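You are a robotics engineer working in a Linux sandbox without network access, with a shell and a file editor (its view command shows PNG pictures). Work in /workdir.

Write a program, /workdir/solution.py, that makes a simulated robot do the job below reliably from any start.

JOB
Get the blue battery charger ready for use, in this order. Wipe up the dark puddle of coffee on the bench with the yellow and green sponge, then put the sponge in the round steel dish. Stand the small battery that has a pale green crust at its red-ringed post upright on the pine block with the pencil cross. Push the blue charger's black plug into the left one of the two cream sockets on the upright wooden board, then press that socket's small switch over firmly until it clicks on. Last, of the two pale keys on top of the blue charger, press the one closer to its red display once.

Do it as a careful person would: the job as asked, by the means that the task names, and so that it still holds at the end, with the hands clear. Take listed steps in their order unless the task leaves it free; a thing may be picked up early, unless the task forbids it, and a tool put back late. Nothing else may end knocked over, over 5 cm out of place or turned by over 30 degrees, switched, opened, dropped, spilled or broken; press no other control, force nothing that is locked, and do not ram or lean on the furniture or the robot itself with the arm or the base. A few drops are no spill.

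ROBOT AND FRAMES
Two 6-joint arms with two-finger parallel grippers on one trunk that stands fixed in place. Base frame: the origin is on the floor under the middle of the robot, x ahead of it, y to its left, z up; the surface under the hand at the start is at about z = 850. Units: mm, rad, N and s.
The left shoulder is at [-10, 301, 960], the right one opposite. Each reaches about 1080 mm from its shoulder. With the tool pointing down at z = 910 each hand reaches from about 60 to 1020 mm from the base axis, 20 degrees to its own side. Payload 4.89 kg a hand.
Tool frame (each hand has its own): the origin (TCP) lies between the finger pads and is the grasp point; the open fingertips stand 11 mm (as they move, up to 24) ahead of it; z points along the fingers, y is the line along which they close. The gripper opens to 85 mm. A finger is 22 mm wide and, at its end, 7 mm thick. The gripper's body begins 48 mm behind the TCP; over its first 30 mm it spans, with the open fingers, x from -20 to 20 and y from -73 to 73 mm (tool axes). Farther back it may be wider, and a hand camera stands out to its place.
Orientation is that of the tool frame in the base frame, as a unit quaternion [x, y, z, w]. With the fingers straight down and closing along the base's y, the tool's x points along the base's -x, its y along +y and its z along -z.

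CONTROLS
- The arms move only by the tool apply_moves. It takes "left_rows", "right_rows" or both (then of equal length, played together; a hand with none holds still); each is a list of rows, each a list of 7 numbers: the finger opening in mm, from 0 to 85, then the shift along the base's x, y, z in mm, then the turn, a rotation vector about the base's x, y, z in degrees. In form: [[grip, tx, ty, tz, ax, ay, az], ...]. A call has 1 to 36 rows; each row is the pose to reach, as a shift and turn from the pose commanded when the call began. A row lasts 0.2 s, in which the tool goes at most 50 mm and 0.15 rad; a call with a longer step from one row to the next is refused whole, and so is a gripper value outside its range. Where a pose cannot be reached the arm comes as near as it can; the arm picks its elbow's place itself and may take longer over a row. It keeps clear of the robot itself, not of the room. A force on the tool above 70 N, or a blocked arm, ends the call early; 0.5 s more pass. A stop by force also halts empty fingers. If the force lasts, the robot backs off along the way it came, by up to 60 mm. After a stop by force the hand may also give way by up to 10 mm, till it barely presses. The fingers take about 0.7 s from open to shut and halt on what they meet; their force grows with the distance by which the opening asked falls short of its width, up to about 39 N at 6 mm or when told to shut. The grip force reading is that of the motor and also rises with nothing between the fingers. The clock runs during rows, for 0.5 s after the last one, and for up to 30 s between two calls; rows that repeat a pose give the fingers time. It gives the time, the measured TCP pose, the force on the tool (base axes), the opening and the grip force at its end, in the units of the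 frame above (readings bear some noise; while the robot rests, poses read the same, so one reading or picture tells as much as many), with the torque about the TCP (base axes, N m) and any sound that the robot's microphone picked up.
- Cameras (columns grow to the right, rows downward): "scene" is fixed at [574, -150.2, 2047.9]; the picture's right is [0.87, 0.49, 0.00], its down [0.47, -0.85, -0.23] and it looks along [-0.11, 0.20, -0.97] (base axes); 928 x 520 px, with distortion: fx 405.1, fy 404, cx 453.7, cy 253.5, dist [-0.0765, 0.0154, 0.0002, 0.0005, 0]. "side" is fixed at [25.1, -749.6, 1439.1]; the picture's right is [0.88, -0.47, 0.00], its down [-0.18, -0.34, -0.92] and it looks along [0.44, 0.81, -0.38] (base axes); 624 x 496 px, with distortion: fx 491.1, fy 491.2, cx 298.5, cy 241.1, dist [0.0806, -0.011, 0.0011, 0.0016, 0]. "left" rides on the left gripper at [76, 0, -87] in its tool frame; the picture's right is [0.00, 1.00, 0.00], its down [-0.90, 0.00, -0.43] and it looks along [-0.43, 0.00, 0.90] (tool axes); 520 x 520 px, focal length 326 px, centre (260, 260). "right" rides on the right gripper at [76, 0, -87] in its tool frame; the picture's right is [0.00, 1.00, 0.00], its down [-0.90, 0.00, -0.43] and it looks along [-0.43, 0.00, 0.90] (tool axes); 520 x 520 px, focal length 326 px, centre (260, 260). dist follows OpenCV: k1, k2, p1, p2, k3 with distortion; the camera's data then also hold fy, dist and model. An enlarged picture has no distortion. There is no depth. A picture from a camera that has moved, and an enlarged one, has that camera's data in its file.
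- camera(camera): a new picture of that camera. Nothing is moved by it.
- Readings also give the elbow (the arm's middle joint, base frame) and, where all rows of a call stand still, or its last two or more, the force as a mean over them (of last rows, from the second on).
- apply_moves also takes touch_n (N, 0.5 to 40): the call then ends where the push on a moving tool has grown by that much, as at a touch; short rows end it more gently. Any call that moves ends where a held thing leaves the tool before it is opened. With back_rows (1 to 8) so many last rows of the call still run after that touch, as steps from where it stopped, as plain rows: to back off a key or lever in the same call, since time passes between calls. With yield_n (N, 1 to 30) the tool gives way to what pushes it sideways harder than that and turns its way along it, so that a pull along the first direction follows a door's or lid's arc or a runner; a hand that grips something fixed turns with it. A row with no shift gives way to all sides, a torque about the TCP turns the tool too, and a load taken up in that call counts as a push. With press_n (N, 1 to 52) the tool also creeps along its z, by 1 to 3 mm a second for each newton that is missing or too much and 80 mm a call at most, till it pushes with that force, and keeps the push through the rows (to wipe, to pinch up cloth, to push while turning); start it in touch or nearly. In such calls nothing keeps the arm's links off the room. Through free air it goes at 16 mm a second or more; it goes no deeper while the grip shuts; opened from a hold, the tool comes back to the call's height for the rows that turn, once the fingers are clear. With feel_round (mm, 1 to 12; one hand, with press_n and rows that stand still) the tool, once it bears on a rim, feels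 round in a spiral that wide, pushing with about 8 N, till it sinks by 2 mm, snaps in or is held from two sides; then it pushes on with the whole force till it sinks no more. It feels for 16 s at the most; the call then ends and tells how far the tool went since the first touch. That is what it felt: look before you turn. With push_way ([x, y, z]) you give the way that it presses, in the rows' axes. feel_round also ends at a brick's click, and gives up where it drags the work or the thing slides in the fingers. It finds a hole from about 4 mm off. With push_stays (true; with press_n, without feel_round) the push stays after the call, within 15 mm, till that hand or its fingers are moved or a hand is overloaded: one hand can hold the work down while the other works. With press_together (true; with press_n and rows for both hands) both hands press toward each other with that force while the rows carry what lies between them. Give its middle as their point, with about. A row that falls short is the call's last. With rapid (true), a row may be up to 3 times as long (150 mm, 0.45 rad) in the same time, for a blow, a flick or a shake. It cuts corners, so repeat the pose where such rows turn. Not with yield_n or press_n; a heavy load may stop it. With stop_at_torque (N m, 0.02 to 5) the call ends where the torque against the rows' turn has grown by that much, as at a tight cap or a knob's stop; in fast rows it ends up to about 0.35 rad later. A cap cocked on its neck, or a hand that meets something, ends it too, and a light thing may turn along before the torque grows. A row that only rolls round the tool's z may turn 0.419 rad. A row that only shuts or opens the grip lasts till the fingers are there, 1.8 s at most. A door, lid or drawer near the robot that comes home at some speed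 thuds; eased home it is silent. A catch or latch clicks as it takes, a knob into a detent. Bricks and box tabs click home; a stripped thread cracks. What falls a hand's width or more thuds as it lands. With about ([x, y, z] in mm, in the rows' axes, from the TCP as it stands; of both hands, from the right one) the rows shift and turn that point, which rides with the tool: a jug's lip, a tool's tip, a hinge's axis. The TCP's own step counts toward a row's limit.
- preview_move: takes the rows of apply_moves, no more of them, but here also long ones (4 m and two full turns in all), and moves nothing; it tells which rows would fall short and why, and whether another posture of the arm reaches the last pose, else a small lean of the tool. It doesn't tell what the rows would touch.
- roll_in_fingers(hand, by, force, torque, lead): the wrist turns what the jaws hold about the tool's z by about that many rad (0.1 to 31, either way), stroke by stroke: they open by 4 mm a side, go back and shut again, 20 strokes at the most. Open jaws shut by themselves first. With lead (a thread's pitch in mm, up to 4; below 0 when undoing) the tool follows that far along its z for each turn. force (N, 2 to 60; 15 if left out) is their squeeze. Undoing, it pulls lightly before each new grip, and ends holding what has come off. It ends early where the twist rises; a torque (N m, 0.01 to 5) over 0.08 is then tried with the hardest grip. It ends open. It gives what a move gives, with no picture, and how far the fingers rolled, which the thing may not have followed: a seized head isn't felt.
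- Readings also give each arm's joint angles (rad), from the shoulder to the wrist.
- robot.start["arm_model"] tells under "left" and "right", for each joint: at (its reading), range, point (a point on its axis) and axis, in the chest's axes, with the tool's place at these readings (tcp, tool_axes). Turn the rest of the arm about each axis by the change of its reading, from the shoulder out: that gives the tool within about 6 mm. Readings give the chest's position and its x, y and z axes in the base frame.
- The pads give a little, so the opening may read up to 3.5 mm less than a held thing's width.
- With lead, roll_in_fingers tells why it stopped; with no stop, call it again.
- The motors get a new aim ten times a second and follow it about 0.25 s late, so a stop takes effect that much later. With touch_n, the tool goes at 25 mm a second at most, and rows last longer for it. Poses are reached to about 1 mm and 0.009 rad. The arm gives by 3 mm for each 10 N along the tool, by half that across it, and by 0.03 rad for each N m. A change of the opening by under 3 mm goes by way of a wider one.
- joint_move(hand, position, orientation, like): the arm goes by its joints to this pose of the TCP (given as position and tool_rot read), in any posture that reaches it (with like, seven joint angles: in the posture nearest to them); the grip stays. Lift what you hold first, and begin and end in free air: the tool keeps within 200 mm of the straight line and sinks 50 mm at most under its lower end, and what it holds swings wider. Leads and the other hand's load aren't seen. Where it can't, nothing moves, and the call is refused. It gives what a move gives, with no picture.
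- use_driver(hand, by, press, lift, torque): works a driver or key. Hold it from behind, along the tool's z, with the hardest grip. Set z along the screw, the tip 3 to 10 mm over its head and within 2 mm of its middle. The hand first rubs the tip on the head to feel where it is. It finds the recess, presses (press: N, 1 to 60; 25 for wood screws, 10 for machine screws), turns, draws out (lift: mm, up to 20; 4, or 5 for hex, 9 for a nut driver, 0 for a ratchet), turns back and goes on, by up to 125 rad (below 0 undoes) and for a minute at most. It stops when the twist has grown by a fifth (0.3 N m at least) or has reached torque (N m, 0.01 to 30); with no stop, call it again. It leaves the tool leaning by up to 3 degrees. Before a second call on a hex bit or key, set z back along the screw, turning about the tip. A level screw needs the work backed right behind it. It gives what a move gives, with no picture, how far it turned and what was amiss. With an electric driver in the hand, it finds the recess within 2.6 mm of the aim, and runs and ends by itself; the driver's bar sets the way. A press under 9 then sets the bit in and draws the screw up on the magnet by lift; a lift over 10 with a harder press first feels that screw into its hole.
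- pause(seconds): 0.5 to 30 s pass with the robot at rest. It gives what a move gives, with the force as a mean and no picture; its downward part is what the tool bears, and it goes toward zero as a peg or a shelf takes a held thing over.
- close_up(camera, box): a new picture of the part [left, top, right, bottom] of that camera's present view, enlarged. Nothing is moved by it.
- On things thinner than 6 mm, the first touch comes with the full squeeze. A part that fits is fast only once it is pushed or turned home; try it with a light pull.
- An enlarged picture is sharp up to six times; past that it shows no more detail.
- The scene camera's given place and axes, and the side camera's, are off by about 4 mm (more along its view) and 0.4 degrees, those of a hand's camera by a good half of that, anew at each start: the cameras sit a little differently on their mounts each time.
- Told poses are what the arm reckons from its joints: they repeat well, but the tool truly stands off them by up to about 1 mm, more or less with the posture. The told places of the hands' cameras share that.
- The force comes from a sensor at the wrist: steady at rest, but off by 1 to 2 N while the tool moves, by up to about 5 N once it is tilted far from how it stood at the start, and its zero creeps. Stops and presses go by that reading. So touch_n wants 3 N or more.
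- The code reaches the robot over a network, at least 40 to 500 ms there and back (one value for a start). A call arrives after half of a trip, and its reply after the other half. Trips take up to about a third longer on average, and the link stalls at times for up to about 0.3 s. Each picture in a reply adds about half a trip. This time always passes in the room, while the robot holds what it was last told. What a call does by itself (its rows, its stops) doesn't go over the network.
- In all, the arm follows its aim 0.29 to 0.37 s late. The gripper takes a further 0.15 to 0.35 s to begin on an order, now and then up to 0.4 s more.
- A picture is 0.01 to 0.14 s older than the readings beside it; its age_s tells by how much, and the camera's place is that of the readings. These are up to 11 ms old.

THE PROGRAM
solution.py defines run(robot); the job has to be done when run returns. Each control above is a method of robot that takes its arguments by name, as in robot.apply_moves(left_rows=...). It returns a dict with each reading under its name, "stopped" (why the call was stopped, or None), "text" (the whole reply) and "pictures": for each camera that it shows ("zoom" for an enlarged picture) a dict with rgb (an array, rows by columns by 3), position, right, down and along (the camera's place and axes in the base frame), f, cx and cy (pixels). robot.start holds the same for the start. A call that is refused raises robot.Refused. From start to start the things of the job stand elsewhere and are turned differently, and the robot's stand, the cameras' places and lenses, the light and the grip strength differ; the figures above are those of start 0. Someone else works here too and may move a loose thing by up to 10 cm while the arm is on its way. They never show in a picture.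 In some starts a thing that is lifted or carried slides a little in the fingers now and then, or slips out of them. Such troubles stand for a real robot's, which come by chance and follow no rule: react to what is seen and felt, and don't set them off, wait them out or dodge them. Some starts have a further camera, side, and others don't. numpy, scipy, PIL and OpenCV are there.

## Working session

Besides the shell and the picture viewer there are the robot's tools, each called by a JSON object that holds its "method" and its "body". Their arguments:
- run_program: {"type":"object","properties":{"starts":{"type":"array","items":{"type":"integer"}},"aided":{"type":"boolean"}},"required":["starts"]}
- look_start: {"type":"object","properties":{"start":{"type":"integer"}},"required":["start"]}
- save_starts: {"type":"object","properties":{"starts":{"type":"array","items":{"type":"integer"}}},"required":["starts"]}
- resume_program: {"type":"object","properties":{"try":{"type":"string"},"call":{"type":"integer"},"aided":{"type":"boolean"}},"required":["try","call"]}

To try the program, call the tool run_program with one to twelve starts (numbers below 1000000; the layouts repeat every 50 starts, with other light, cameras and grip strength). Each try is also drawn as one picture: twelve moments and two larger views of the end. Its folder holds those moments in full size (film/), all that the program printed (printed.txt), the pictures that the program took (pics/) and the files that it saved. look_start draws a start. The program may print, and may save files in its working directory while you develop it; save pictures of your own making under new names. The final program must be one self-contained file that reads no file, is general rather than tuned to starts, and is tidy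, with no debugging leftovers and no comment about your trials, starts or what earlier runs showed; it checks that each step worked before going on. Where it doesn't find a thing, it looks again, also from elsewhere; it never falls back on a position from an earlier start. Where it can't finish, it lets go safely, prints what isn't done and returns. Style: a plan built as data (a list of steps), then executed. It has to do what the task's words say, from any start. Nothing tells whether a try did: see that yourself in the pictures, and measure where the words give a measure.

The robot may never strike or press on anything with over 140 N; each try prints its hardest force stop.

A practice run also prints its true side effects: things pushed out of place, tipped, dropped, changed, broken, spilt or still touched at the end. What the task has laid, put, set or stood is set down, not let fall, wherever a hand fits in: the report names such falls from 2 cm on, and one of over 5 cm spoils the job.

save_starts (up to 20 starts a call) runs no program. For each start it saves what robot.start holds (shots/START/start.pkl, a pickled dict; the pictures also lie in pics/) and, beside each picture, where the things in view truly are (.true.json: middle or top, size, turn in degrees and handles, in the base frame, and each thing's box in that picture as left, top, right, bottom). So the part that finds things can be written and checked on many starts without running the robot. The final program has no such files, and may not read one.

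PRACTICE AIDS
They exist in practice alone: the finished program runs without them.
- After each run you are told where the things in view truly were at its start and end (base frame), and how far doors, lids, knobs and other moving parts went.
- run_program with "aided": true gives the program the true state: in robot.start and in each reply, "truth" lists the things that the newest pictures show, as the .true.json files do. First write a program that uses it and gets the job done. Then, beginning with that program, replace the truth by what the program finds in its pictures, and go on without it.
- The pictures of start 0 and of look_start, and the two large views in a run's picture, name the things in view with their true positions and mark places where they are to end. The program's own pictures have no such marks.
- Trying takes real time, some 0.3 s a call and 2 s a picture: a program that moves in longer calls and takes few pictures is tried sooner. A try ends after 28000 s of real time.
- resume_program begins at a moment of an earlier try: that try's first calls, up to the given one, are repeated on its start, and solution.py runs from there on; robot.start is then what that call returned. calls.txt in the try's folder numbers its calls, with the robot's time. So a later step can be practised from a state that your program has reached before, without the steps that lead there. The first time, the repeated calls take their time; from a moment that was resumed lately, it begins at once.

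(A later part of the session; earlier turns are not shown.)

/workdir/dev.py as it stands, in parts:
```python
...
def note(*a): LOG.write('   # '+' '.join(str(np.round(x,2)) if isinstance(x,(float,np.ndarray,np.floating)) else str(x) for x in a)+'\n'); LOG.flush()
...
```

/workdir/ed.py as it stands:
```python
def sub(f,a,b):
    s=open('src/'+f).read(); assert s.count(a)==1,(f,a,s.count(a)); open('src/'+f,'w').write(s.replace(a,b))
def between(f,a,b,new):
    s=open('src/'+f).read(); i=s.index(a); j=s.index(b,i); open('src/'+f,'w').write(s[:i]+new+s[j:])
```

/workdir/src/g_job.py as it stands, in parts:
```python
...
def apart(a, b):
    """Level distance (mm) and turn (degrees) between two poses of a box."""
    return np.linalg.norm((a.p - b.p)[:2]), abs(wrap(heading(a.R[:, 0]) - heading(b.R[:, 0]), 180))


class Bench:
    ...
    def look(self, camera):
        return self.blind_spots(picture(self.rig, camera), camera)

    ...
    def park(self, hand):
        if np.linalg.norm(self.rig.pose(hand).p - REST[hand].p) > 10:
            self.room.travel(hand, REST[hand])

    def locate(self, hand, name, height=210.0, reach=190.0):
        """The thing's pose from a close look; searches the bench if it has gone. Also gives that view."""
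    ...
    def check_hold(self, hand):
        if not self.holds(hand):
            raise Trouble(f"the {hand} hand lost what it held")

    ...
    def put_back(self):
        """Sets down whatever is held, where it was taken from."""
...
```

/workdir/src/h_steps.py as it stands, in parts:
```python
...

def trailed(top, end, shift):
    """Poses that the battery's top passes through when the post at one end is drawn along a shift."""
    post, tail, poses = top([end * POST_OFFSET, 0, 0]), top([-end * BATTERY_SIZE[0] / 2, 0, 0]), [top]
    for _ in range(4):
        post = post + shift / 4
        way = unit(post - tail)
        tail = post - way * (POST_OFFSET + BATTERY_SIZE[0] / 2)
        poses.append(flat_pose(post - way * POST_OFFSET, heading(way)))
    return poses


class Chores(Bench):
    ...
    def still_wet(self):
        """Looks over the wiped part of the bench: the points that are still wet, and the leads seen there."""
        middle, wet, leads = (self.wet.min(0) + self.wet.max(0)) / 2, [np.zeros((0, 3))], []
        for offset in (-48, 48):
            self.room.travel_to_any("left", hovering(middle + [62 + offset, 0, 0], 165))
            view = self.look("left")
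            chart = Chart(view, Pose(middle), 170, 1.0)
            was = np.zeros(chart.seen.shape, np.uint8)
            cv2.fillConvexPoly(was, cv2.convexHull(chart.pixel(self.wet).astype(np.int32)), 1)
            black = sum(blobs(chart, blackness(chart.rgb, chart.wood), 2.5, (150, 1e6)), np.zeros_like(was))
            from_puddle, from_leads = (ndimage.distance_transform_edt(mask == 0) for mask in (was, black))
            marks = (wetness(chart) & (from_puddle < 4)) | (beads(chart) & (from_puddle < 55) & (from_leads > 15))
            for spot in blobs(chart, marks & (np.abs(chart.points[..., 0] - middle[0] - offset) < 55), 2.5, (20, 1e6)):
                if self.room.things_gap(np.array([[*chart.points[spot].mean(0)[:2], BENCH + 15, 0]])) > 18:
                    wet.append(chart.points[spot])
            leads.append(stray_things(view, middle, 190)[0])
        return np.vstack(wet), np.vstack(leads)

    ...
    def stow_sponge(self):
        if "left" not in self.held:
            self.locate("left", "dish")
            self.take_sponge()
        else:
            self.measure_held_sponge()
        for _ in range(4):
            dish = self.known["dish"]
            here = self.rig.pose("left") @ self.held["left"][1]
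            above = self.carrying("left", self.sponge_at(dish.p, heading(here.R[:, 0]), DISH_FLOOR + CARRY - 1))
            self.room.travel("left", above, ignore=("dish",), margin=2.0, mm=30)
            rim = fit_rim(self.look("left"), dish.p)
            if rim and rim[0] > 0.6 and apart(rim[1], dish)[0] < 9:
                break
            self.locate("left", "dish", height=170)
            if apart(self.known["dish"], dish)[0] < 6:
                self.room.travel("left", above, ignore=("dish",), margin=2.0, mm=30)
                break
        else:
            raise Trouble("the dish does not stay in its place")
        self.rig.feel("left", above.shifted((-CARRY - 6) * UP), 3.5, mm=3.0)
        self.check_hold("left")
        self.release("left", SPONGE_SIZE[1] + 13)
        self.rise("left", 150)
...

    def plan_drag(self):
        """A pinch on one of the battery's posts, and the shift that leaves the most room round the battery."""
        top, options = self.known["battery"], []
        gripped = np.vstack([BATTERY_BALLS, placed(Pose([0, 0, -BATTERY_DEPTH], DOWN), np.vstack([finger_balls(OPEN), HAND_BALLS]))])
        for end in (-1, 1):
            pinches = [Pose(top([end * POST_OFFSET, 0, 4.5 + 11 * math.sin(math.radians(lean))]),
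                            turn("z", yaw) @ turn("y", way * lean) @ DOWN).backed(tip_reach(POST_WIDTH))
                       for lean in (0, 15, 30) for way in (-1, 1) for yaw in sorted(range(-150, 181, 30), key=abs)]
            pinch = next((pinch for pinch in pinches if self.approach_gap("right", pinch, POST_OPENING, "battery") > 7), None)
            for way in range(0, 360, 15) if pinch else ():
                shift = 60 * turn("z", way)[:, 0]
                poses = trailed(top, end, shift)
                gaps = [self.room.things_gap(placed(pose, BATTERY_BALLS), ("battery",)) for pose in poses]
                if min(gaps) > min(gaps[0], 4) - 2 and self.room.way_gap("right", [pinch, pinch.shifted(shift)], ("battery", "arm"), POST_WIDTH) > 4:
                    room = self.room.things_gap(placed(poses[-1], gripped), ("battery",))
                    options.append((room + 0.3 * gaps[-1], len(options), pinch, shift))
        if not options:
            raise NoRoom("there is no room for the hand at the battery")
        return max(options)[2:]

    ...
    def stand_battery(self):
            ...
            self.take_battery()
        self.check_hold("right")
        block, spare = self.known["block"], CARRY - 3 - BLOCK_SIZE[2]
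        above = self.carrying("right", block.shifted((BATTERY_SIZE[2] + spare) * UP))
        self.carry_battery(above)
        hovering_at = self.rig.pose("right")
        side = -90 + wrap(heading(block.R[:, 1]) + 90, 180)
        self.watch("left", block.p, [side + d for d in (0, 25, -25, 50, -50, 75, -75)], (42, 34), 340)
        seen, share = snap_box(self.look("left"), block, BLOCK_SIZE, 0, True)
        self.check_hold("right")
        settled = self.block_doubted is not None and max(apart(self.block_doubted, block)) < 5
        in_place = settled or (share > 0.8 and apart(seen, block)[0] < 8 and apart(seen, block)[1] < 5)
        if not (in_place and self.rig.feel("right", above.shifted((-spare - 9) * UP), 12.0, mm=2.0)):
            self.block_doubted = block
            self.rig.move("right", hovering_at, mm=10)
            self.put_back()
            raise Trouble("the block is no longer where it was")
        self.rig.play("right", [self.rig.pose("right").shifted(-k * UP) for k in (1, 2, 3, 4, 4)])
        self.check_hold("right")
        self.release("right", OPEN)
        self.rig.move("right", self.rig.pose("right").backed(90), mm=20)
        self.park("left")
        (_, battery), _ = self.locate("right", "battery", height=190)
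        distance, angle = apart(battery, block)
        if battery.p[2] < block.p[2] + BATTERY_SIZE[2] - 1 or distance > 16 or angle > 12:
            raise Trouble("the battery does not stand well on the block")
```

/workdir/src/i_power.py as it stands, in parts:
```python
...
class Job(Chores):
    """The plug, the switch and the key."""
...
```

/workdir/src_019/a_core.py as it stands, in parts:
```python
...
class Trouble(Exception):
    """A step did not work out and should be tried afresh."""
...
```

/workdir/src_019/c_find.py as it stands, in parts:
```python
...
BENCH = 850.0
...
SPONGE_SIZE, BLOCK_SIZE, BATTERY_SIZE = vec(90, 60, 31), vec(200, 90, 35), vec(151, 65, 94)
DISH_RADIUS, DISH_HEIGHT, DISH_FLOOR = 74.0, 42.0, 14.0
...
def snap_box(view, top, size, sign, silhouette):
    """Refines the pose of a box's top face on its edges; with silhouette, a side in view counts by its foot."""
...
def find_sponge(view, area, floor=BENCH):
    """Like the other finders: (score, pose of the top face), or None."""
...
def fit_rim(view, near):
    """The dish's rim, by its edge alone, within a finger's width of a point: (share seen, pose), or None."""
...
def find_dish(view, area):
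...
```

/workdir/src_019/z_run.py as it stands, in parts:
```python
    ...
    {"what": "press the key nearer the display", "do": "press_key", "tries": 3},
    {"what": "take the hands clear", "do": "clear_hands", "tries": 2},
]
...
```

```bash
cd /workdir && cat > /tmp/e3.py <<'E'
from ed import *
f='h_steps.py'
sub(f,'''        seen, share = snap_box(self.look("left"), block, BLOCK_SIZE, 0, True)
        self.check_hold("right")
        settled = self.block_doubted is not None and max(apart(self.block_doubted, block)) < 5
        in_place = settled or (share > 0.8 and apart(seen, block)[0] < 8 and apart(seen, block)[1] < 5)
''','''        in_place = block_shows_at(self.look("left"), block)
        self.check_hold("right")
        if self.block_doubted is not None and max(apart(self.block_doubted, block)) < 5:
            in_place = True
''')
sub(f,'''def trailed(''','''def block_shows_at(view, block):
    """Whether the edges of the block's top and of its foot lie where they are expected."""
    fits = [snap_box(view, block, BLOCK_SIZE, 0, by_foot) for by_foot in (True, False)]
    return np.mean([share * (apart(seen, block)[0] < 9 and apart(seen, block)[1] < 5) for seen, share in fits]) > 0.76


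def trailed(''')
sub(f,'''            self.locate("left", "dish", height=170)
            if apart(self.known["dish"], dish)[0] < 6:''','''            self.locate("left", "dish")
            if apart(self.known["dish"], dish)[0] < 8:''')
between(f,'''        view = self.look("left")
        dish = fit_rim(view, dish.p) or''','''    def plan_drag(''','''        if not self.sponge_in_dish():
            raise Trouble("the sponge does not lie in the dish")

    def sponge_in_dish(self):
        """Judges that from where the left hand is, above the dish."""
        view, last = self.look("left"), self.known["dish"]
        dish = fit_rim(view, last.p) or find_dish(view, (last.p, 150))
        if dish:
            self.known["dish"] = dish[1]
        sponge = find_sponge(view, (self.known["dish"].p, 150), BENCH + DISH_FLOOR)
        if sponge is None or apart(sponge[1], self.known["dish"])[0] > 20:
            return False
        self.known["sponge"] = sponge[1]
        return True

''')
sub(f,'''        (_, battery), _ = self.locate("right", "battery", height=190)
        distance, angle = apart(battery, block)
        if battery.p[2] < block.p[2] + BATTERY_SIZE[2] - 1 or distance > 16 or angle > 12:
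            raise Trouble("the battery does not stand well on the block")
''','''        if not self.battery_on_block(16, 12):
            raise Trouble("the battery does not stand well on the block")

    def battery_on_block(self, mm, degrees):
        """Whether the battery stands upright on the block, no more than so far off its middle and its line."""
        (_, battery), _ = self.locate("right", "battery", height=190)
        distance, angle = apart(battery, self.known["block"])
        return battery.p[2] > self.known["block"].p[2] + BATTERY_SIZE[2] - 1 and distance < mm and angle < degrees

    def see_all_holds(self):
        """Looks whether the sponge and the battery are still where they were put, and puts back what is not."""
        self.put_back()
        self.park("right")
        self.locate("left", "dish", height=160)
        if not self.sponge_in_dish():
            self.stow_sponge()
        self.park("left")
        if not self.battery_on_block(25, 20):
            self.stand_battery()
''')
sub('z_run.py','''    {"what": "take the hands clear"''','''    {"what": "see that the sponge and the battery have stayed in place", "do": "see_all_holds", "tries": 3},
    {"what": "take the hands clear"''')
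E
python /tmp/e3.py && cat >> dev.py <<'E'
_cw=Job.count_winding
def count_winding(self): _cw(self); note('WINDING',float(self.winding)) if 'plug' in self.known and self.socket_measured else None
Job.count_winding=count_winding
E
./build.sh dev.py && python -c "import solution"
```

```text
2377 solution.py
```

{"method": "run_program", "body": {"starts": [32,33,100,110,73,107,72,88,170,115,177,105]}}

```text
start 32: the program ran to its end; ended at 425 s after 175 calls; force stops 0; side effects: none; picture: runs/020_start32/film.png
truly, at the start (base frame, mm): sponge middle [324.0, 104.0, 866.0]; steel parts dish middle [426.0, 328.0, 871.0], turned 119.0 degrees; gate battery middle [493.0, -256.0, 897.0], turned 36.0 degrees; marked pine block middle [415.0, -57.0, 867.0], turned -178.0 degrees; blue charger plug middle [572.0, 13.0, 875.0], turned -97.0 degrees; inner bench outlet middle [648.0, -300.0, 1003.0], turned -90.0 degrees; inner bench outlet switch middle [625.0, -295.0, 1033.0], turned to 0.0 degrees (shut 0.0, open 48.0); rate key middle [781.0, 224.0, 940.0], slid to -0.0 (shut 0.0, open 2.0)
truly, at the end (base frame, mm): sponge middle [429.0, 329.0, 880.0]; steel parts dish middle [426.0, 328.0, 871.0], turned 119.0 degrees; gate battery middle [415.0, -58.0, 932.0], turned 3.0 degrees; marked pine block middle [415.0, -57.0, 867.0], turned -178.0 degrees; blue charger plug middle [626.0, -300.0, 979.0], turned -90.0 degrees; inner bench outlet middle [648.0, -300.0, 1003.0], turned -90.0 degrees; inner bench outlet switch middle [625.0, -305.0, 1033.0], turned to 48.0 degrees (shut 0.0, open 48.0); rate key middle [781.0, 224.0, 940.0], slid to -0.0 (shut 0.0, open 2.0); spray bottle trigger middle [275.0, -723.0, 1075.0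], turned to -0.0 degrees (shut 0.0, open 20.0); outer bench outlet switch middle [625.0, -395.0, 1033.0], turned to 0.0 degrees (shut 0.0, open 48.0); alarm battery middle [510.0, -550.0, 897.0], turned -98.0 degrees; wire brush middle [400.0, -550.0, 870.0], turned -85.0 degrees; cartridge fuse middle [384.0, -295.0, 857.0], turned -105.0 degrees
truly, parts that move: inner bench outlet switch turns from 0 (shut) to 48 (open) degrees: 0 at the start, 0 to 48 on the way, 48 at the end; rate key slides from 0 (shut) to 2 (open) mm: -0 at the start, -0 to -0 on the way, -0 at the end; outer bench outlet switch turns from 0 (shut) to 48 (open) degrees: 0 at the start, 0 to 0 on the way, 0 at the end; start key slides from 0 (shut) to 2 (open) mm: -0 at the start, -0 to -0 on the way, -0 at the end; blue charger black clamp lever turns from 0 (shut) to 28 (open) degrees: -0 at the start, -0 to -0 on the way, -0 at the end; blue charger red clamp lever turns from 0 (shut) to 28 (open) degrees: -0 at the start, -0 to -0 on the way, -0 at the end; multimeter dial turns from 0 (shut) to 180 (open) degrees: 0 at the start, 0 to 0 on the way, 0 at the end; spray bottle trigger turns from 0 (shut) to 20 (open) degrees: -0 at the start, -0 to -0 on the way, -0 at the end
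Trying to stand the battery on the block: the fingers met something on their way round the battery.
The job is done.

start 33: the program ran to its end; ended at 437 s after 169 calls; force stops 0; side effects: none; picture: runs/020_start33/film.png
truly, at the start (base frame, mm): sponge middle [433.0, 173.0, 866.0]; steel parts dish middle [401.0, 360.0, 871.0], turned 40.0 degrees; gate battery middle [556.0, -280.0, 897.0], turned 172.0 degrees; marked pine block middle [380.0, -23.0, 867.0], turned 25.0 degrees; blue charger plug middle [541.0, -60.0, 871.0], turned -125.0 degrees; inner bench outlet middle [698.0, -250.0, 1003.0], turned -90.0 degrees; inner bench outlet switch middle [675.0, -245.0, 1033.0], turned to 0.0 degrees (shut 0.0, open 48.0); rate key middle [831.0, 274.0, 940.0], slid to -0.0 (shut 0.0, open 2.0)
truly, at the end (base frame, mm): sponge middle [405.0, 358.0, 880.0]; steel parts dish middle [401.0, 360.0, 871.0], turned 40.0 degrees; gate battery middle [380.0, -23.0, 932.0], turned -155.0 degrees; marked pine block middle [380.0, -23.0, 867.0], turned 25.0 degrees; blue charger plug middle [675.0, -250.0, 979.0], turned -91.0 degrees; inner bench outlet middle [698.0, -250.0, 1003.0], turned -90.0 degrees; inner bench outlet switch middle [675.0, -255.0, 1033.0], turned to 48.0 degrees (shut 0.0, open 48.0); rate key middle [831.0, 274.0, 940.0], slid to -0.0 (shut 0.0, open 2.0); spray bottle trigger middle [325.0, -673.0, 1075.0], turned to -0.0 degrees (shut 0.0, open 20.0); outer bench outlet switch middle [675.0, -345.0, 1033.0], turned to 0.0 degrees (shut 0.0, open 48.0); wire brush middle [450.0, -500.0, 870.0], turned -85.0 degrees; alarm battery middle [560.0, -500.0, 897.0], turned -98.0 degrees; degreaser spray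 middle [325.0, -710.0, 985.0], turned -90.0 degrees; cartridge fuse middle [434.0, -245.0, 857.0], turned -105.0 degrees
truly, parts that move: inner bench outlet switch turns from 0 (shut) to 48 (open) degrees: 0 at the start, 0 to 48 on the way, 48 at the end; rate key slides from 0 (shut) to 2 (open) mm: -0 at the start, -0 to -0 on the way, -0 at the end; outer bench outlet switch turns from 0 (shut) to 48 (open) degrees: 0 at the start, 0 to 0 on the way, 0 at the end; start key slides from 0 (shut) to 2 (open) mm: -0 at the start, -0 to -0 on the way, -0 at the end; blue charger black clamp lever turns from 0 (shut) to 28 (open) degrees: -0 at the start, -0 to -0 on the way, -0 at the end; blue charger red clamp lever turns from 0 (shut) to 28 (open) degrees: -0 at the start, -0 to -0 on the way, -0 at the end; drill trigger slides from 0 (shut) to 7 (open) mm: -0 at the start, -0 to -0 on the way, -0 at the end; spray bottle trigger turns from 0 (shut) to 20 (open) degrees: -0 at the start, -0 to -0 on the way, -0 at the end
Trying to stand the battery on the block: the fingers met something on their way round the battery.
The job is done.

start 100: the program ran to its end; ended at 399 s after 180 calls; force stops 0; side effects: none; picture: runs/020_start100/film.png
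truly, at the start (base frame, mm): sponge middle [437.0, -55.0, 866.0]; steel parts dish middle [299.0, 405.0, 871.0], turned 95.0 degrees; gate battery middle [464.0, -241.0, 897.0], turned -94.0 degrees; marked pine block middle [269.0, -74.0, 867.0], turned -105.0 degrees; blue charger plug middle [578.0, -167.0, 872.0], turned -9.0 degrees; inner bench outlet middle [648.0, -300.0, 1003.0], turned -90.0 degrees; inner bench outlet switch middle [625.0, -295.0, 1033.0], turned to 0.0 degrees (shut 0.0, open 48.0); rate key middle [781.0, 224.0, 940.0], slid to -0.0 (shut 0.0, open 2.0)
truly, at the end (base frame, mm): sponge middle [303.0, 406.0, 880.0]; steel parts dish middle [299.0, 405.0, 871.0], turned 95.0 degrees; gate battery middle [267.0, -78.0, 932.0], turned -105.0 degrees; marked pine block middle [269.0, -74.0, 867.0], turned -105.0 degrees; blue charger plug middle [626.0, -300.0, 979.0], turned -90.0 degrees; inner bench outlet middle [648.0, -300.0, 1003.0], turned -90.0 degrees; inner bench outlet switch middle [625.0, -305.0, 1033.0], turned to 48.0 degrees (shut 0.0, open 48.0); rate key middle [781.0, 224.0, 940.0], slid to -0.0 (shut 0.0, open 2.0); spray bottle trigger middle [275.0, -723.0, 1075.0], turned to -0.0 degrees (shut 0.0, open 20.0); outer bench outlet switch middle [625.0, -395.0, 1033.0], turned to 0.0 degrees (shut 0.0, open 48.0); alarm battery middle [510.0, -550.0, 897.0], turned -98.0 degrees; wire brush middle [400.0, -550.0, 870.0], turned -85.0 degrees; cartridge fuse middle [384.0, -295.0, 857.0], turned -105.0 degrees
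truly, parts that move: inner bench outlet switch turns from 0 (shut) to 48 (open) degrees: 0 at the start, 0 to 48 on the way, 48 at the end; rate key slides from 0 (shut) to 2 (open) mm: -0 at the start, -0 to -0 on the way, -0 at the end; outer bench outlet switch turns from 0 (shut) to 48 (open) degrees: 0 at the start, 0 to 0 on the way, 0 at the end; spray bottle trigger turns from 0 (shut) to 20 (open) degrees: -0 at the start, -0 to -0 on the way, -0 at the end; drill trigger slides from 0 (shut) to 7 (open) mm: -0 at the start, -0 to -0 on the way, -0 at the end; drill chuck turns from 0 (shut) to 360 (open) degrees: 0 at the start, 0 to 0 on the way, 0 at the end; start key slides from 0 (shut) to 2 (open) mm: -0 at the start, -0 to -0 on the way, -0 at the end; blue charger black clamp lever turns from 0 (shut) to 28 (open) degrees: -0 at the start, -0 to -0 on the way, -0 at the end
Trying to stand the battery on the block: the fingers met something on their way round the battery.
The job is done.

start 110: the program ran to its end; ended at 370 s after 159 calls; force stops 0; side effects: none; picture: runs/020_start110/film.png
truly, at the start (base frame, mm): sponge middle [415.0, -68.0, 866.0]; steel parts dish middle [379.0, 413.0, 871.0], turned -84.0 degrees; gate battery middle [509.0, -325.0, 897.0], turned 126.0 degrees; marked pine block middle [278.0, -61.0, 867.0], turned -94.0 degrees; blue charger plug middle [536.0, -48.0, 873.0], turned -17.0 degrees; inner bench outlet middle [648.0, -300.0, 1003.0], turned -90.0 degrees; inner bench outlet switch middle [625.0, -295.0, 1033.0], turned to 0.0 degrees (shut 0.0, open 48.0); rate key middle [781.0, 224.0, 940.0], slid to -0.0 (shut 0.0, open 2.0)
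truly, at the end (base frame, mm): sponge middle [382.0, 415.0, 880.0]; steel parts dish middle [379.0, 413.0, 871.0], turned -84.0 degrees; gate battery middle [277.0, -59.0, 932.0], turned 86.0 degrees; marked pine block middle [278.0, -61.0, 867.0], turned -94.0 degrees; blue charger plug middle [626.0, -300.0, 979.0], turned -90.0 degrees; inner bench outlet middle [648.0, -300.0, 1003.0], turned -90.0 degrees; inner bench outlet switch middle [625.0, -305.0, 1033.0], turned to 48.0 degrees (shut 0.0, open 48.0); rate key middle [781.0, 224.0, 940.0], slid to -0.0 (shut 0.0, open 2.0); outer bench outlet switch middle [625.0, -395.0, 1033.0], turned to 0.0 degrees (shut 0.0, open 48.0); alarm battery middle [510.0, -550.0, 897.0], turned -98.0 degrees; wire brush middle [400.0, -550.0, 870.0], turned -85.0 degrees; cartridge fuse middle [384.0, -295.0, 857.0], turned -105.0 degrees
truly, parts that move: inner bench outlet switch turns from 0 (shut) to 48 (open) degrees: 0 at the start, 0 to 48 on the way, 48 at the end; rate key slides from 0 (shut) to 2 (open) mm: -0 at the start, -0 to -0 on the way, -0 at the end; outer bench outlet switch turns from 0 (shut) to 48 (open) degrees: 0 at the start, 0 to 0 on the way, 0 at the end; start key slides from 0 (shut) to 2 (open) mm: -0 at the start, -0 to -0 on the way, -0 at the end; blue charger black clamp lever turns from 0 (shut) to 28 (open) degrees: -0 at the start, -0 to -0 on the way, -0 at the end; blue charger red clamp lever turns from 0 (shut) to 28 (open) degrees: -0 at the start, -0 to -0 on the way, -0 at the end; drill chuck turns from 0 (shut) to 360 (open) degrees: 0 at the start, 0 to 0 on the way, 0 at the end; drill trigger slides from 0 (shut) to 7 (open) mm: -0 at the start, -0 to -0 on the way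, -0 at the end
The job is done.

start 73: the program ran to its end; ended at 386 s after 161 calls; force stops 0; side effects: none; picture: runs/020_start73/film.png
truly, at the start (base frame, mm): sponge middle [348.0, 174.0, 866.0]; steel parts dish middle [353.0, 451.0, 871.0], turned -158.0 degrees; gate battery middle [527.0, -264.0, 897.0], turned 74.0 degrees; marked pine block middle [433.0, -70.0, 867.0], turned 178.0 degrees; blue charger plug middle [635.0, -94.0, 871.0], turned 14.0 degrees; inner bench outlet middle [698.0, -250.0, 1003.0], turned -90.0 degrees; inner bench outlet switch middle [675.0, -245.0, 1033.0], turned to 0.0 degrees (shut 0.0, open 48.0); rate key middle [831.0, 274.0, 940.0], slid to -0.0 (shut 0.0, open 2.0); outer bench outlet switch middle [675.0, -345.0, 1033.0], turned to 0.0 degrees (shut 0.0, open 48.0); cartridge fuse middle [434.0, -170.0, 857.0], turned -80.0 degrees; cartridge fuse middle [434.0, -245.0, 857.0], turned -105.0 degrees; wood chip middle [593.0, -45.0, 852.0], turned -120.0 degrees
truly, at the end (base frame, mm): sponge middle [354.0, 449.0, 880.0]; steel parts dish middle [353.0, 451.0, 871.0], turned -158.0 degrees; gate battery middle [431.0, -71.0, 932.0], turned -2.0 degrees; marked pine block middle [433.0, -70.0, 867.0], turned 178.0 degrees; blue charger plug middle [676.0, -250.0, 979.0], turned -90.0 degrees; inner bench outlet middle [698.0, -250.0, 1003.0], turned -90.0 degrees; inner bench outlet switch middle [675.0, -255.0, 1033.0], turned to 48.0 degrees (shut 0.0, open 48.0); rate key middle [831.0, 274.0, 940.0], slid to -0.0 (shut 0.0, open 2.0); spray bottle trigger middle [325.0, -673.0, 1075.0], turned to -0.0 degrees (shut 0.0, open 20.0); outer bench outlet switch middle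 [675.0, -345.0, 1033.0], turned to 0.0 degrees (shut 0.0, open 48.0); wire brush middle [450.0, -500.0, 870.0], turned -85.0 degrees; degreaser spray middle [325.0, -710.0, 985.0], turned -90.0 degrees; alarm battery middle [560.0, -500.0, 897.0], turned -98.0 degrees; cartridge fuse middle [434.0, -245.0, 857.0], turned -105.0 degrees
truly, parts that move: inner bench outlet switch turns from 0 (shut) to 48 (open) degrees: 0 at the start, 0 to 48 on the way, 48 at the end; rate key slides from 0 (shut) to 2 (open) mm: -0 at the start, -0 to -0 on the way, -0 at the end; outer bench outlet switch turns from 0 (shut) to 48 (open) degrees: 0 at the start, 0 to 0 on the way, 0 at the end; start key slides from 0 (shut) to 2 (open) mm: -0 at the start, -0 to -0 on the way, -0 at the end; blue charger black clamp lever turns from 0 (shut) to 28 (open) degrees: -0 at the start, -0 to -0 on the way, -0 at the end; blue charger red clamp lever turns from 0 (shut) to 28 (open) degrees: -0 at the start, -0 to -0 on the way, -0 at the end; drill trigger slides from 0 (shut) to 7 (open) mm: -0 at the start, -0 to -0 on the way, -0 at the end; drill chuck turns from 0 (shut) to 360 (open) degrees: 0 at the start, 0 to 0 on the way, 0 at the end
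The job is done.

start 107: the program ran to its end; ended at 326 s after 135 calls; force stops 0; side effects: none; picture: runs/020_start107/film.png
truly, at the start (base frame, mm): sponge middle [324.0, 211.0, 866.0]; steel parts dish middle [377.0, 418.0, 871.0], turned -135.0 degrees; gate battery middle [495.0, -177.0, 897.0], turned 69.0 degrees; marked pine block middle [369.0, 19.0, 867.0], turned -24.0 degrees; blue charger plug middle [558.0, 88.0, 871.0], turned 46.0 degrees; inner bench outlet middle [648.0, -200.0, 1003.0], turned -90.0 degrees; inner bench outlet switch middle [625.0, -195.0, 1033.0], turned to 0.0 degrees (shut 0.0, open 48.0); rate key middle [781.0, 324.0, 940.0], slid to -0.0 (shut 0.0, open 2.0); outer bench outlet switch middle [625.0, -295.0, 1033.0], turned to 0.0 degrees (shut 0.0, open 48.0)
truly, at the end (base frame, mm): sponge middle [380.0, 419.0, 880.0]; steel parts dish middle [377.0, 418.0, 871.0], turned -135.0 degrees; gate battery middle [372.0, 20.0, 932.0], turned 156.0 degrees; marked pine block middle [369.0, 19.0, 867.0], turned -24.0 degrees; blue charger plug middle [626.0, -200.0, 979.0], turned -90.0 degrees; inner bench outlet middle [648.0, -200.0, 1003.0], turned -90.0 degrees; inner bench outlet switch middle [625.0, -205.0, 1033.0], turned to 48.0 degrees (shut 0.0, open 48.0); rate key middle [781.0, 324.0, 940.0], slid to -0.0 (shut 0.0, open 2.0); spray bottle trigger middle [275.0, -623.0, 1075.0], turned to -0.0 degrees (shut 0.0, open 20.0); outer bench outlet switch middle [625.0, -295.0, 1033.0], turned to 0.0 degrees (shut 0.0, open 48.0); wire brush middle [400.0, -450.0, 870.0], turned -85.0 degrees; alarm battery middle [510.0, -450.0, 897.0], turned -98.0 degrees; degreaser spray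 middle [275.0, -660.0, 985.0], turned -90.0 degrees
truly, parts that move: inner bench outlet switch turns from 0 (shut) to 48 (open) degrees: 0 at the start, 0 to 48 on the way, 48 at the end; rate key slides from 0 (shut) to 2 (open) mm: -0 at the start, -0 to -0 on the way, -0 at the end; outer bench outlet switch turns from 0 (shut) to 48 (open) degrees: 0 at the start, 0 to 0 on the way, 0 at the end; start key slides from 0 (shut) to 2 (open) mm: -0 at the start, -0 to -0 on the way, -0 at the end; blue charger black clamp lever turns from 0 (shut) to 28 (open) degrees: -0 at the start, -0 to -0 on the way, -0 at the end; blue charger red clamp lever turns from 0 (shut) to 28 (open) degrees: -0 at the start, -0 to -0 on the way, -0 at the end; multimeter dial turns from 0 (shut) to 180 (open) degrees: 0 at the start, 0 to 0 on the way, 0 at the end; spray bottle trigger turns from 0 (shut) to 20 (open) degrees: -0 at the start, -0 to -0 on the way, -0 at the end
The job is done.

start 72: the program ran to its end; ended at 325 s after 149 calls; force stops 0; side effects: none; picture: runs/020_start72/film.png
truly, at the start (base frame, mm): sponge middle [337.0, 307.0, 866.0]; steel parts dish middle [322.0, 493.0, 871.0], turned -65.0 degrees; gate battery middle [471.0, -265.0, 897.0], turned -107.0 degrees; marked pine block middle [340.0, -6.0, 867.0], turned 5.0 degrees; blue charger plug middle [538.0, 48.0, 871.0], turned 79.0 degrees; inner bench outlet middle [648.0, -250.0, 1003.0], turned -90.0 degrees; inner bench outlet switch middle [625.0, -245.0, 1033.0], turned to 0.0 degrees (shut 0.0, open 48.0); rate key middle [781.0, 274.0, 940.0], slid to -0.0 (shut 0.0, open 2.0); cartridge fuse middle [384.0, -170.0, 857.0], turned -80.0 degrees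; outer bench outlet switch middle [625.0, -345.0, 1033.0], turned to 0.0 degrees (shut 0.0, open 48.0); cartridge fuse middle [384.0, -245.0, 857.0], turned -105.0 degrees; wood chip middle [543.0, -45.0, 852.0], turned -120.0 degrees
truly, at the end (base frame, mm): sponge middle [326.0, 493.0, 880.0]; steel parts dish middle [322.0, 493.0, 871.0], turned -65.0 degrees; gate battery middle [337.0, -6.0, 932.0], turned -174.0 degrees; marked pine block middle [340.0, -6.0, 867.0], turned 5.0 degrees; blue charger plug middle [626.0, -250.0, 979.0], turned -90.0 degrees; inner bench outlet middle [648.0, -250.0, 1003.0], turned -90.0 degrees; inner bench outlet switch middle [625.0, -255.0, 1033.0], turned to 48.0 degrees (shut 0.0, open 48.0); rate key middle [781.0, 274.0, 940.0], slid to -0.0 (shut 0.0, open 2.0); outer bench outlet switch middle [625.0, -345.0, 1033.0], turned to 0.0 degrees (shut 0.0, open 48.0); wire brush middle [400.0, -500.0, 870.0], turned -85.0 degrees; alarm battery middle [510.0, -500.0, 897.0], turned -98.0 degrees; degreaser spray middle [275.0, -710.0, 985.0], turned -90.0 degrees; cartridge fuse middle [384.0, -245.0, 857.0], turned -105.0 degrees
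truly, parts that move: inner bench outlet switch turns from 0 (shut) to 48 (open) degrees: 0 at the start, 0 to 48 on the way, 48 at the end; rate key slides from 0 (shut) to 2 (open) mm: -0 at the start, -0 to -0 on the way, -0 at the end; outer bench outlet switch turns from 0 (shut) to 48 (open) degrees: 0 at the start, 0 to 0 on the way, 0 at the end; start key slides from 0 (shut) to 2 (open) mm: -0 at the start, -0 to -0 on the way, -0 at the end; blue charger black clamp lever turns from 0 (shut) to 28 (open) degrees: -0 at the start, -0 to -0 on the way, -0 at the end; blue charger red clamp lever turns from 0 (shut) to 28 (open) degrees: -0 at the start, -0 to -0 on the way, -0 at the end; drill chuck turns from 0 (shut) to 360 (open) degrees: 0 at the start, 0 to 0 on the way, 0 at the end; drill trigger slides from 0 (shut) to 7 (open) mm: -0 at the start, -0 to -0 on the way, -0 at the end
Trying to stand the battery on the block: the fingers met something on their way round the battery.
The job is done.

start 88: the program ran to its end; ended at 339 s after 141 calls; force stops 0; side effects: none; picture: runs/020_start88/film.png
truly, at the start (base frame, mm): sponge middle [319.0, 238.0, 866.0]; steel parts dish middle [349.0, 449.0, 871.0], turned 104.0 degrees; gate battery middle [486.0, -182.0, 897.0], turned -108.0 degrees; marked pine block middle [308.0, -2.0, 867.0], turned -13.0 degrees; blue charger plug middle [486.0, -14.0, 871.0], turned 6.0 degrees; inner bench outlet middle [648.0, -250.0, 1003.0], turned -90.0 degrees; inner bench outlet switch middle [625.0, -245.0, 1033.0], turned to 0.0 degrees (shut 0.0, open 48.0); rate key middle [781.0, 274.0, 940.0], slid to -0.0 (shut 0.0, open 2.0); outer bench outlet switch middle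 [625.0, -345.0, 1033.0], turned to 0.0 degrees (shut 0.0, open 48.0); cartridge fuse middle [384.0, -170.0, 857.0], turned -80.0 degrees; cartridge fuse middle [384.0, -245.0, 857.0], turned -105.0 degrees; wood chip middle [543.0, -45.0, 852.0], turned -120.0 degrees
truly, at the end (base frame, mm): sponge middle [354.0, 449.0, 880.0]; steel parts dish middle [349.0, 449.0, 871.0], turned 104.0 degrees; gate battery middle [306.0, -1.0, 932.0], turned 167.0 degrees; marked pine block middle [308.0, -2.0, 867.0], turned -13.0 degrees; blue charger plug middle [626.0, -250.0, 979.0], turned -90.0 degrees; inner bench outlet middle [648.0, -250.0, 1003.0], turned -90.0 degrees; inner bench outlet switch middle [625.0, -255.0, 1033.0], turned to 48.0 degrees (shut 0.0, open 48.0); rate key middle [781.0, 274.0, 940.0], slid to -0.0 (shut 0.0, open 2.0); spray bottle trigger middle [275.0, -673.0, 1075.0], turned to -0.0 degrees (shut 0.0, open 20.0); outer bench outlet switch middle [625.0, -345.0, 1033.0], turned to 0.0 degrees (shut 0.0, open 48.0); wire brush middle [400.0, -500.0, 870.0], turned -85.0 degrees; alarm battery middle [510.0, -500.0, 897.0], turned -98.0 degrees; degreaser spray middle [275.0, -710.0, 985.0], turned -90.0 degrees; cartridge fuse middle [384.0, -245.0, 857.0], turned -105.0 degrees
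truly, parts that move: inner bench outlet switch turns from 0 (shut) to 48 (open) degrees: 0 at the start, 0 to 48 on the way, 48 at the end; rate key slides from 0 (shut) to 2 (open) mm: -0 at the start, -0 to -0 on the way, -0 at the end; outer bench outlet switch turns from 0 (shut) to 48 (open) degrees: 0 at the start, 0 to 0 on the way, 0 at the end; start key slides from 0 (shut) to 2 (open) mm: -0 at the start, -0 to -0 on the way, -0 at the end; blue charger black clamp lever turns from 0 (shut) to 28 (open) degrees: -0 at the start, -0 to -0 on the way, -0 at the end; blue charger red clamp lever turns from 0 (shut) to 28 (open) degrees: -0 at the start, -0 to -0 on the way, -0 at the end; drill trigger slides from 0 (shut) to 7 (open) mm: -0 at the start, -0 to -0 on the way, -0 at the end; drill chuck turns from 0 (shut) to 360 (open) degrees: 0 at the start, 0 to 0 on the way, 0 at the end
The job is done.

start 170: the program ran to its end; ended at 472 s after 205 calls; force stops 0; side effects: none; picture: runs/020_start170/film.png
truly, at the start (base frame, mm): sponge middle [393.0, 155.0, 866.0]; steel parts dish middle [330.0, 564.0, 871.0], turned -37.0 degrees; gate battery middle [502.0, -271.0, 897.0], turned -10.0 degrees; marked pine block middle [455.0, -32.0, 867.0], turned 90.0 degrees; blue charger plug middle [566.0, 5.0, 873.0], turned -134.0 degrees; inner bench outlet middle [648.0, -250.0, 1003.0], turned -90.0 degrees; inner bench outlet switch middle [625.0, -245.0, 1033.0], turned to 0.0 degrees (shut 0.0, open 48.0); rate key middle [781.0, 274.0, 940.0], slid to -0.0 (shut 0.0, open 2.0); outer bench outlet switch middle [625.0, -345.0, 1033.0], turned to 0.0 degrees (shut 0.0, open 48.0); cartridge fuse middle [384.0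, -170.0, 857.0], turned -80.0 degrees; cartridge fuse middle [384.0, -245.0, 857.0], turned -105.0 degrees; start key middle [764.0, 253.0, 940.0], slid to -0.0 (shut 0.0, open 2.0); wood chip middle [543.0, -45.0, 852.0], turned -120.0 degrees
truly, at the end (base frame, mm): sponge middle [333.0, 566.0, 880.0]; steel parts dish middle [330.0, 564.0, 871.0], turned -37.0 degrees; gate battery middle [457.0, -30.0, 932.0], turned -90.0 degrees; marked pine block middle [455.0, -32.0, 867.0], turned 90.0 degrees; blue charger plug middle [626.0, -250.0, 979.0], turned -90.0 degrees; inner bench outlet middle [648.0, -250.0, 1003.0], turned -90.0 degrees; inner bench outlet switch middle [625.0, -255.0, 1033.0], turned to 48.0 degrees (shut 0.0, open 48.0); rate key middle [781.0, 274.0, 940.0], slid to -0.0 (shut 0.0, open 2.0); outer bench outlet switch middle [625.0, -345.0, 1033.0], turned to 0.0 degrees (shut 0.0, open 48.0); alarm battery middle [510.0, -500.0, 897.0], turned -98.0 degrees; wire brush middle [400.0, -500.0, 870.0], turned -85.0 degrees; degreaser spray middle [275.0, -710.0, 985.0], turned -90.0 degrees; cartridge fuse middle [384.0, -245.0, 857.0], turned -105.0 degrees
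truly, parts that move: inner bench outlet switch turns from 0 (shut) to 48 (open) degrees: 0 at the start, 0 to 48 on the way, 48 at the end; rate key slides from 0 (shut) to 2 (open) mm: -0 at the start, -0 to -0 on the way, -0 at the end; outer bench outlet switch turns from 0 (shut) to 48 (open) degrees: 0 at the start, 0 to 0 on the way, 0 at the end; start key slides from 0 (shut) to 2 (open) mm: -0 at the start, -0 to -0 on the way, -0 at the end; blue charger black clamp lever turns from 0 (shut) to 28 (open) degrees: -0 at the start, -0 to -0 on the way, -0 at the end; blue charger red clamp lever turns from 0 (shut) to 28 (open) degrees: -0 at the start, -0 to -0 on the way, -0 at the end; drill chuck turns from 0 (shut) to 360 (open) degrees: 0 at the start, 0 to 0 on the way, 0 at the end; drill trigger slides from 0 (shut) to 7 (open) mm: -0 at the start, -0 to -0 on the way, -0 at the end
Trying to push the plug into the left socket: the right hand fell short of its aim.
Trying to push the plug into the left socket: the right hand fell short of its aim.
Trying to push the plug into the left socket: the right hand fell short of its aim.
The job is done.

start 115: the program ran to its end; ended at 424 s after 186 calls; force stops 0; side effects: none; picture: runs/020_start115/film.png
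truly, at the start (base frame, mm): sponge middle [327.0, 192.0, 866.0]; steel parts dish middle [363.0, 520.0, 871.0], turned -176.0 degrees; gate battery middle [456.0, -201.0, 897.0], turned -88.0 degrees; marked pine block middle [324.0, 53.0, 867.0], turned 167.0 degrees; blue charger plug middle [531.0, 24.0, 870.0], turned -130.0 degrees; inner bench outlet middle [648.0, -200.0, 1003.0], turned -90.0 degrees; inner bench outlet switch middle [625.0, -195.0, 1033.0], turned to 0.0 degrees (shut 0.0, open 48.0); rate key middle [781.0, 324.0, 940.0], slid to -0.0 (shut 0.0, open 2.0); outer bench outlet switch middle [625.0, -295.0, 1033.0], turned to 0.0 degrees (shut 0.0, open 48.0); cartridge fuse middle [384.0, -120.0, 857.0], turned -80.0 degrees; cartridge fuse middle [384.0, -195.0, 857.0], turned -105.0 degrees; wood chip middle [547.0, -2.0, 852.0], turned -134.0 degrees
truly, at the end (base frame, mm): sponge middle [366.0, 518.0, 880.0]; steel parts dish middle [363.0, 520.0, 871.0], turned -176.0 degrees; gate battery middle [326.0, 54.0, 932.0], turned -13.0 degrees; marked pine block middle [324.0, 53.0, 867.0], turned 167.0 degrees; blue charger plug middle [626.0, -200.0, 979.0], turned -91.0 degrees; inner bench outlet middle [648.0, -200.0, 1003.0], turned -90.0 degrees; inner bench outlet switch middle [625.0, -205.0, 1033.0], turned to 48.0 degrees (shut 0.0, open 48.0); rate key middle [781.0, 324.0, 940.0], slid to -0.0 (shut 0.0, open 2.0); spray bottle trigger middle [275.0, -623.0, 1075.0], turned to -0.0 degrees (shut 0.0, open 20.0); outer bench outlet switch middle [625.0, -295.0, 1033.0], turned to 0.0 degrees (shut 0.0, open 48.0); wire brush middle [400.0, -450.0, 870.0], turned -85.0 degrees; alarm battery middle [510.0, -450.0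, 897.0], turned -98.0 degrees; degreaser spray middle [275.0, -660.0, 985.0], turned -90.0 degrees
truly, parts that move: inner bench outlet switch turns from 0 (shut) to 48 (open) degrees: 0 at the start, 0 to 48 on the way, 48 at the end; rate key slides from 0 (shut) to 2 (open) mm: -0 at the start, -0 to -0 on the way, -0 at the end; outer bench outlet switch turns from 0 (shut) to 48 (open) degrees: 0 at the start, 0 to 0 on the way, 0 at the end; spray bottle trigger turns from 0 (shut) to 20 (open) degrees: -0 at the start, -0 to -0 on the way, -0 at the end; start key slides from 0 (shut) to 2 (open) mm: -0 at the start, -0 to -0 on the way, -0 at the end; blue charger black clamp lever turns from 0 (shut) to 28 (open) degrees: -0 at the start, -0 to -0 on the way, -0 at the end; blue charger red clamp lever turns from 0 (shut) to 28 (open) degrees: -0 at the start, -0 to -0 on the way, -0 at the end; drill chuck turns from 0 (shut) to 360 (open) degrees: 0 at the start, 0 to 0 on the way, 0 at the end
Trying to push the plug into the left socket: the pins did not go into the slots.
The job is done.

start 177: the program ran to its end; ended at 389 s after 156 calls; force stops 0; side effects: none; picture: runs/020_start177/film.png
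truly, at the start (base frame, mm): sponge middle [435.0, 13.0, 866.0]; steel parts dish middle [426.0, 367.0, 871.0], turned 156.0 degrees; gate battery middle [505.0, -281.0, 897.0], turned -73.0 degrees; marked pine block middle [302.0, -38.0, 867.0], turned -84.0 degrees; blue charger plug middle [525.0, -105.0, 871.0], turned -84.0 degrees; inner bench outlet middle [648.0, -250.0, 1003.0], turned -90.0 degrees; inner bench outlet switch middle [625.0, -245.0, 1033.0], turned to 0.0 degrees (shut 0.0, open 48.0); rate key middle [781.0, 274.0, 940.0], slid to -0.0 (shut 0.0, open 2.0); outer bench outlet switch middle [625.0, -345.0, 1033.0], turned to 0.0 degrees (shut 0.0, open 48.0)
truly, at the end (base frame, mm): sponge middle [429.0, 369.0, 880.0]; steel parts dish middle [426.0, 367.0, 871.0], turned 156.0 degrees; gate battery middle [301.0, -37.0, 932.0], turned -84.0 degrees; marked pine block middle [302.0, -38.0, 867.0], turned -84.0 degrees; blue charger plug middle [626.0, -250.0, 979.0], turned -90.0 degrees; inner bench outlet middle [648.0, -250.0, 1003.0], turned -90.0 degrees; inner bench outlet switch middle [625.0, -255.0, 1033.0], turned to 48.0 degrees (shut 0.0, open 48.0); rate key middle [781.0, 274.0, 940.0], slid to -0.0 (shut 0.0, open 2.0); spray bottle trigger middle [275.0, -673.0, 1075.0], turned to -0.0 degrees (shut 0.0, open 20.0); outer bench outlet switch middle [625.0, -345.0, 1033.0], turned to 0.0 degrees (shut 0.0, open 48.0); wire brush middle [400.0, -500.0, 870.0], turned -85.0 degrees; alarm battery middle [510.0, -500.0, 897.0], turned -98.0 degrees; degreaser spray middle [275.0, -710.0, 985.0], turned -90.0 degrees; cartridge fuse middle [384.0, -245.0, 857.0], turned -105.0 degrees
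truly, parts that move: inner bench outlet switch turns from 0 (shut) to 48 (open) degrees: 0 at the start, 0 to 48 on the way, 48 at the end; rate key slides from 0 (shut) to 2 (open) mm: -0 at the start, -0 to -0 on the way, -0 at the end; outer bench outlet switch turns from 0 (shut) to 48 (open) degrees: 0 at the start, 0 to 0 on the way, 0 at the end; start key slides from 0 (shut) to 2 (open) mm: -0 at the start, -0 to -0 on the way, -0 at the end; blue charger black clamp lever turns from 0 (shut) to 28 (open) degrees: -0 at the start, -0 to -0 on the way, -0 at the end; spray bottle trigger turns from 0 (shut) to 20 (open) degrees: -0 at the start, -0 to -0 on the way, -0 at the end; blue charger red clamp lever turns from 0 (shut) to 28 (open) degrees: -0 at the start, -0 to -0 on the way, -0 at the end; multimeter dial turns from 0 (shut) to 180 (open) degrees: 0 at the start, 0 to 0 on the way, 0 at the end
The job is done.

start 105: the program ran to its end; ended at 347 s after 151 calls; force stops 0; side effects: none; picture: runs/020_start105/film.png
truly, at the start (base frame, mm): sponge middle [314.0, 263.0, 866.0]; steel parts dish middle [338.0, 556.0, 871.0], turned -62.0 degrees; gate battery middle [495.0, -240.0, 897.0], turned -87.0 degrees; marked pine block middle [301.0, 17.0, 867.0], turned -16.0 degrees; blue charger plug middle [552.0, 73.0, 869.0], turned -62.0 degrees; inner bench outlet middle [648.0, -200.0, 1003.0], turned -90.0 degrees; inner bench outlet switch middle [625.0, -195.0, 1033.0], turned to 0.0 degrees (shut 0.0, open 48.0); rate key middle [781.0, 324.0, 940.0], slid to -0.0 (shut 0.0, open 2.0); outer bench outlet switch middle [625.0, -295.0, 1033.0], turned to 0.0 degrees (shut 0.0, open 48.0); cartridge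 fuse middle [384.0, -120.0, 857.0], turned -80.0 degrees; cartridge fuse middle [384.0, -195.0, 857.0], turned -105.0 degrees; wood chip middle [543.0, 5.0, 852.0], turned -120.0 degrees
truly, at the end (base frame, mm): sponge middle [341.0, 555.0, 880.0]; steel parts dish middle [338.0, 556.0, 871.0], turned -62.0 degrees; gate battery middle [304.0, 16.0, 932.0], turned -16.0 degrees; marked pine block middle [301.0, 17.0, 867.0], turned -16.0 degrees; blue charger plug middle [626.0, -200.0, 979.0], turned -90.0 degrees; inner bench outlet middle [648.0, -200.0, 1003.0], turned -90.0 degrees; inner bench outlet switch middle [625.0, -205.0, 1033.0], turned to 48.0 degrees (shut 0.0, open 48.0); rate key middle [781.0, 324.0, 940.0], slid to -0.0 (shut 0.0, open 2.0); spray bottle trigger middle [275.0, -623.0, 1075.0], turned to -0.0 degrees (shut 0.0, open 20.0); outer bench outlet switch middle [625.0, -295.0, 1033.0], turned to 0.0 degrees (shut 0.0, open 48.0); wire brush middle [400.0, -450.0, 870.0], turned -85.0 degrees; alarm battery middle [510.0, -450.0, 897.0], turned -98.0 degrees; degreaser spray middle [275.0, -660.0, 985.0], turned -90.0 degrees
truly, parts that move: inner bench outlet switch turns from 0 (shut) to 48 (open) degrees: 0 at the start, 0 to 48 on the way, 48 at the end; rate key slides from 0 (shut) to 2 (open) mm: -0 at the start, -0 to -0 on the way, -0 at the end; outer bench outlet switch turns from 0 (shut) to 48 (open) degrees: 0 at the start, 0 to 0 on the way, 0 at the end; spray bottle trigger turns from 0 (shut) to 20 (open) degrees: -0 at the start, -0 to -0 on the way, -0 at the end; start key slides from 0 (shut) to 2 (open) mm: -0 at the start, -0 to -0 on the way, -0 at the end; blue charger black clamp lever turns from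 0 (shut) to 28 (open) degrees: -0 at the start, -0 to -0 on the way, -0 at the end; blue charger red clamp lever turns from 0 (shut) to 28 (open) degrees: -0 at the start, -0 to -0 on the way, -0 at the end; drill trigger slides from 0 (shut) to 7 (open) mm: -0 at the start, -0 to -0 on the way, -0 at the end
The job is done.
```

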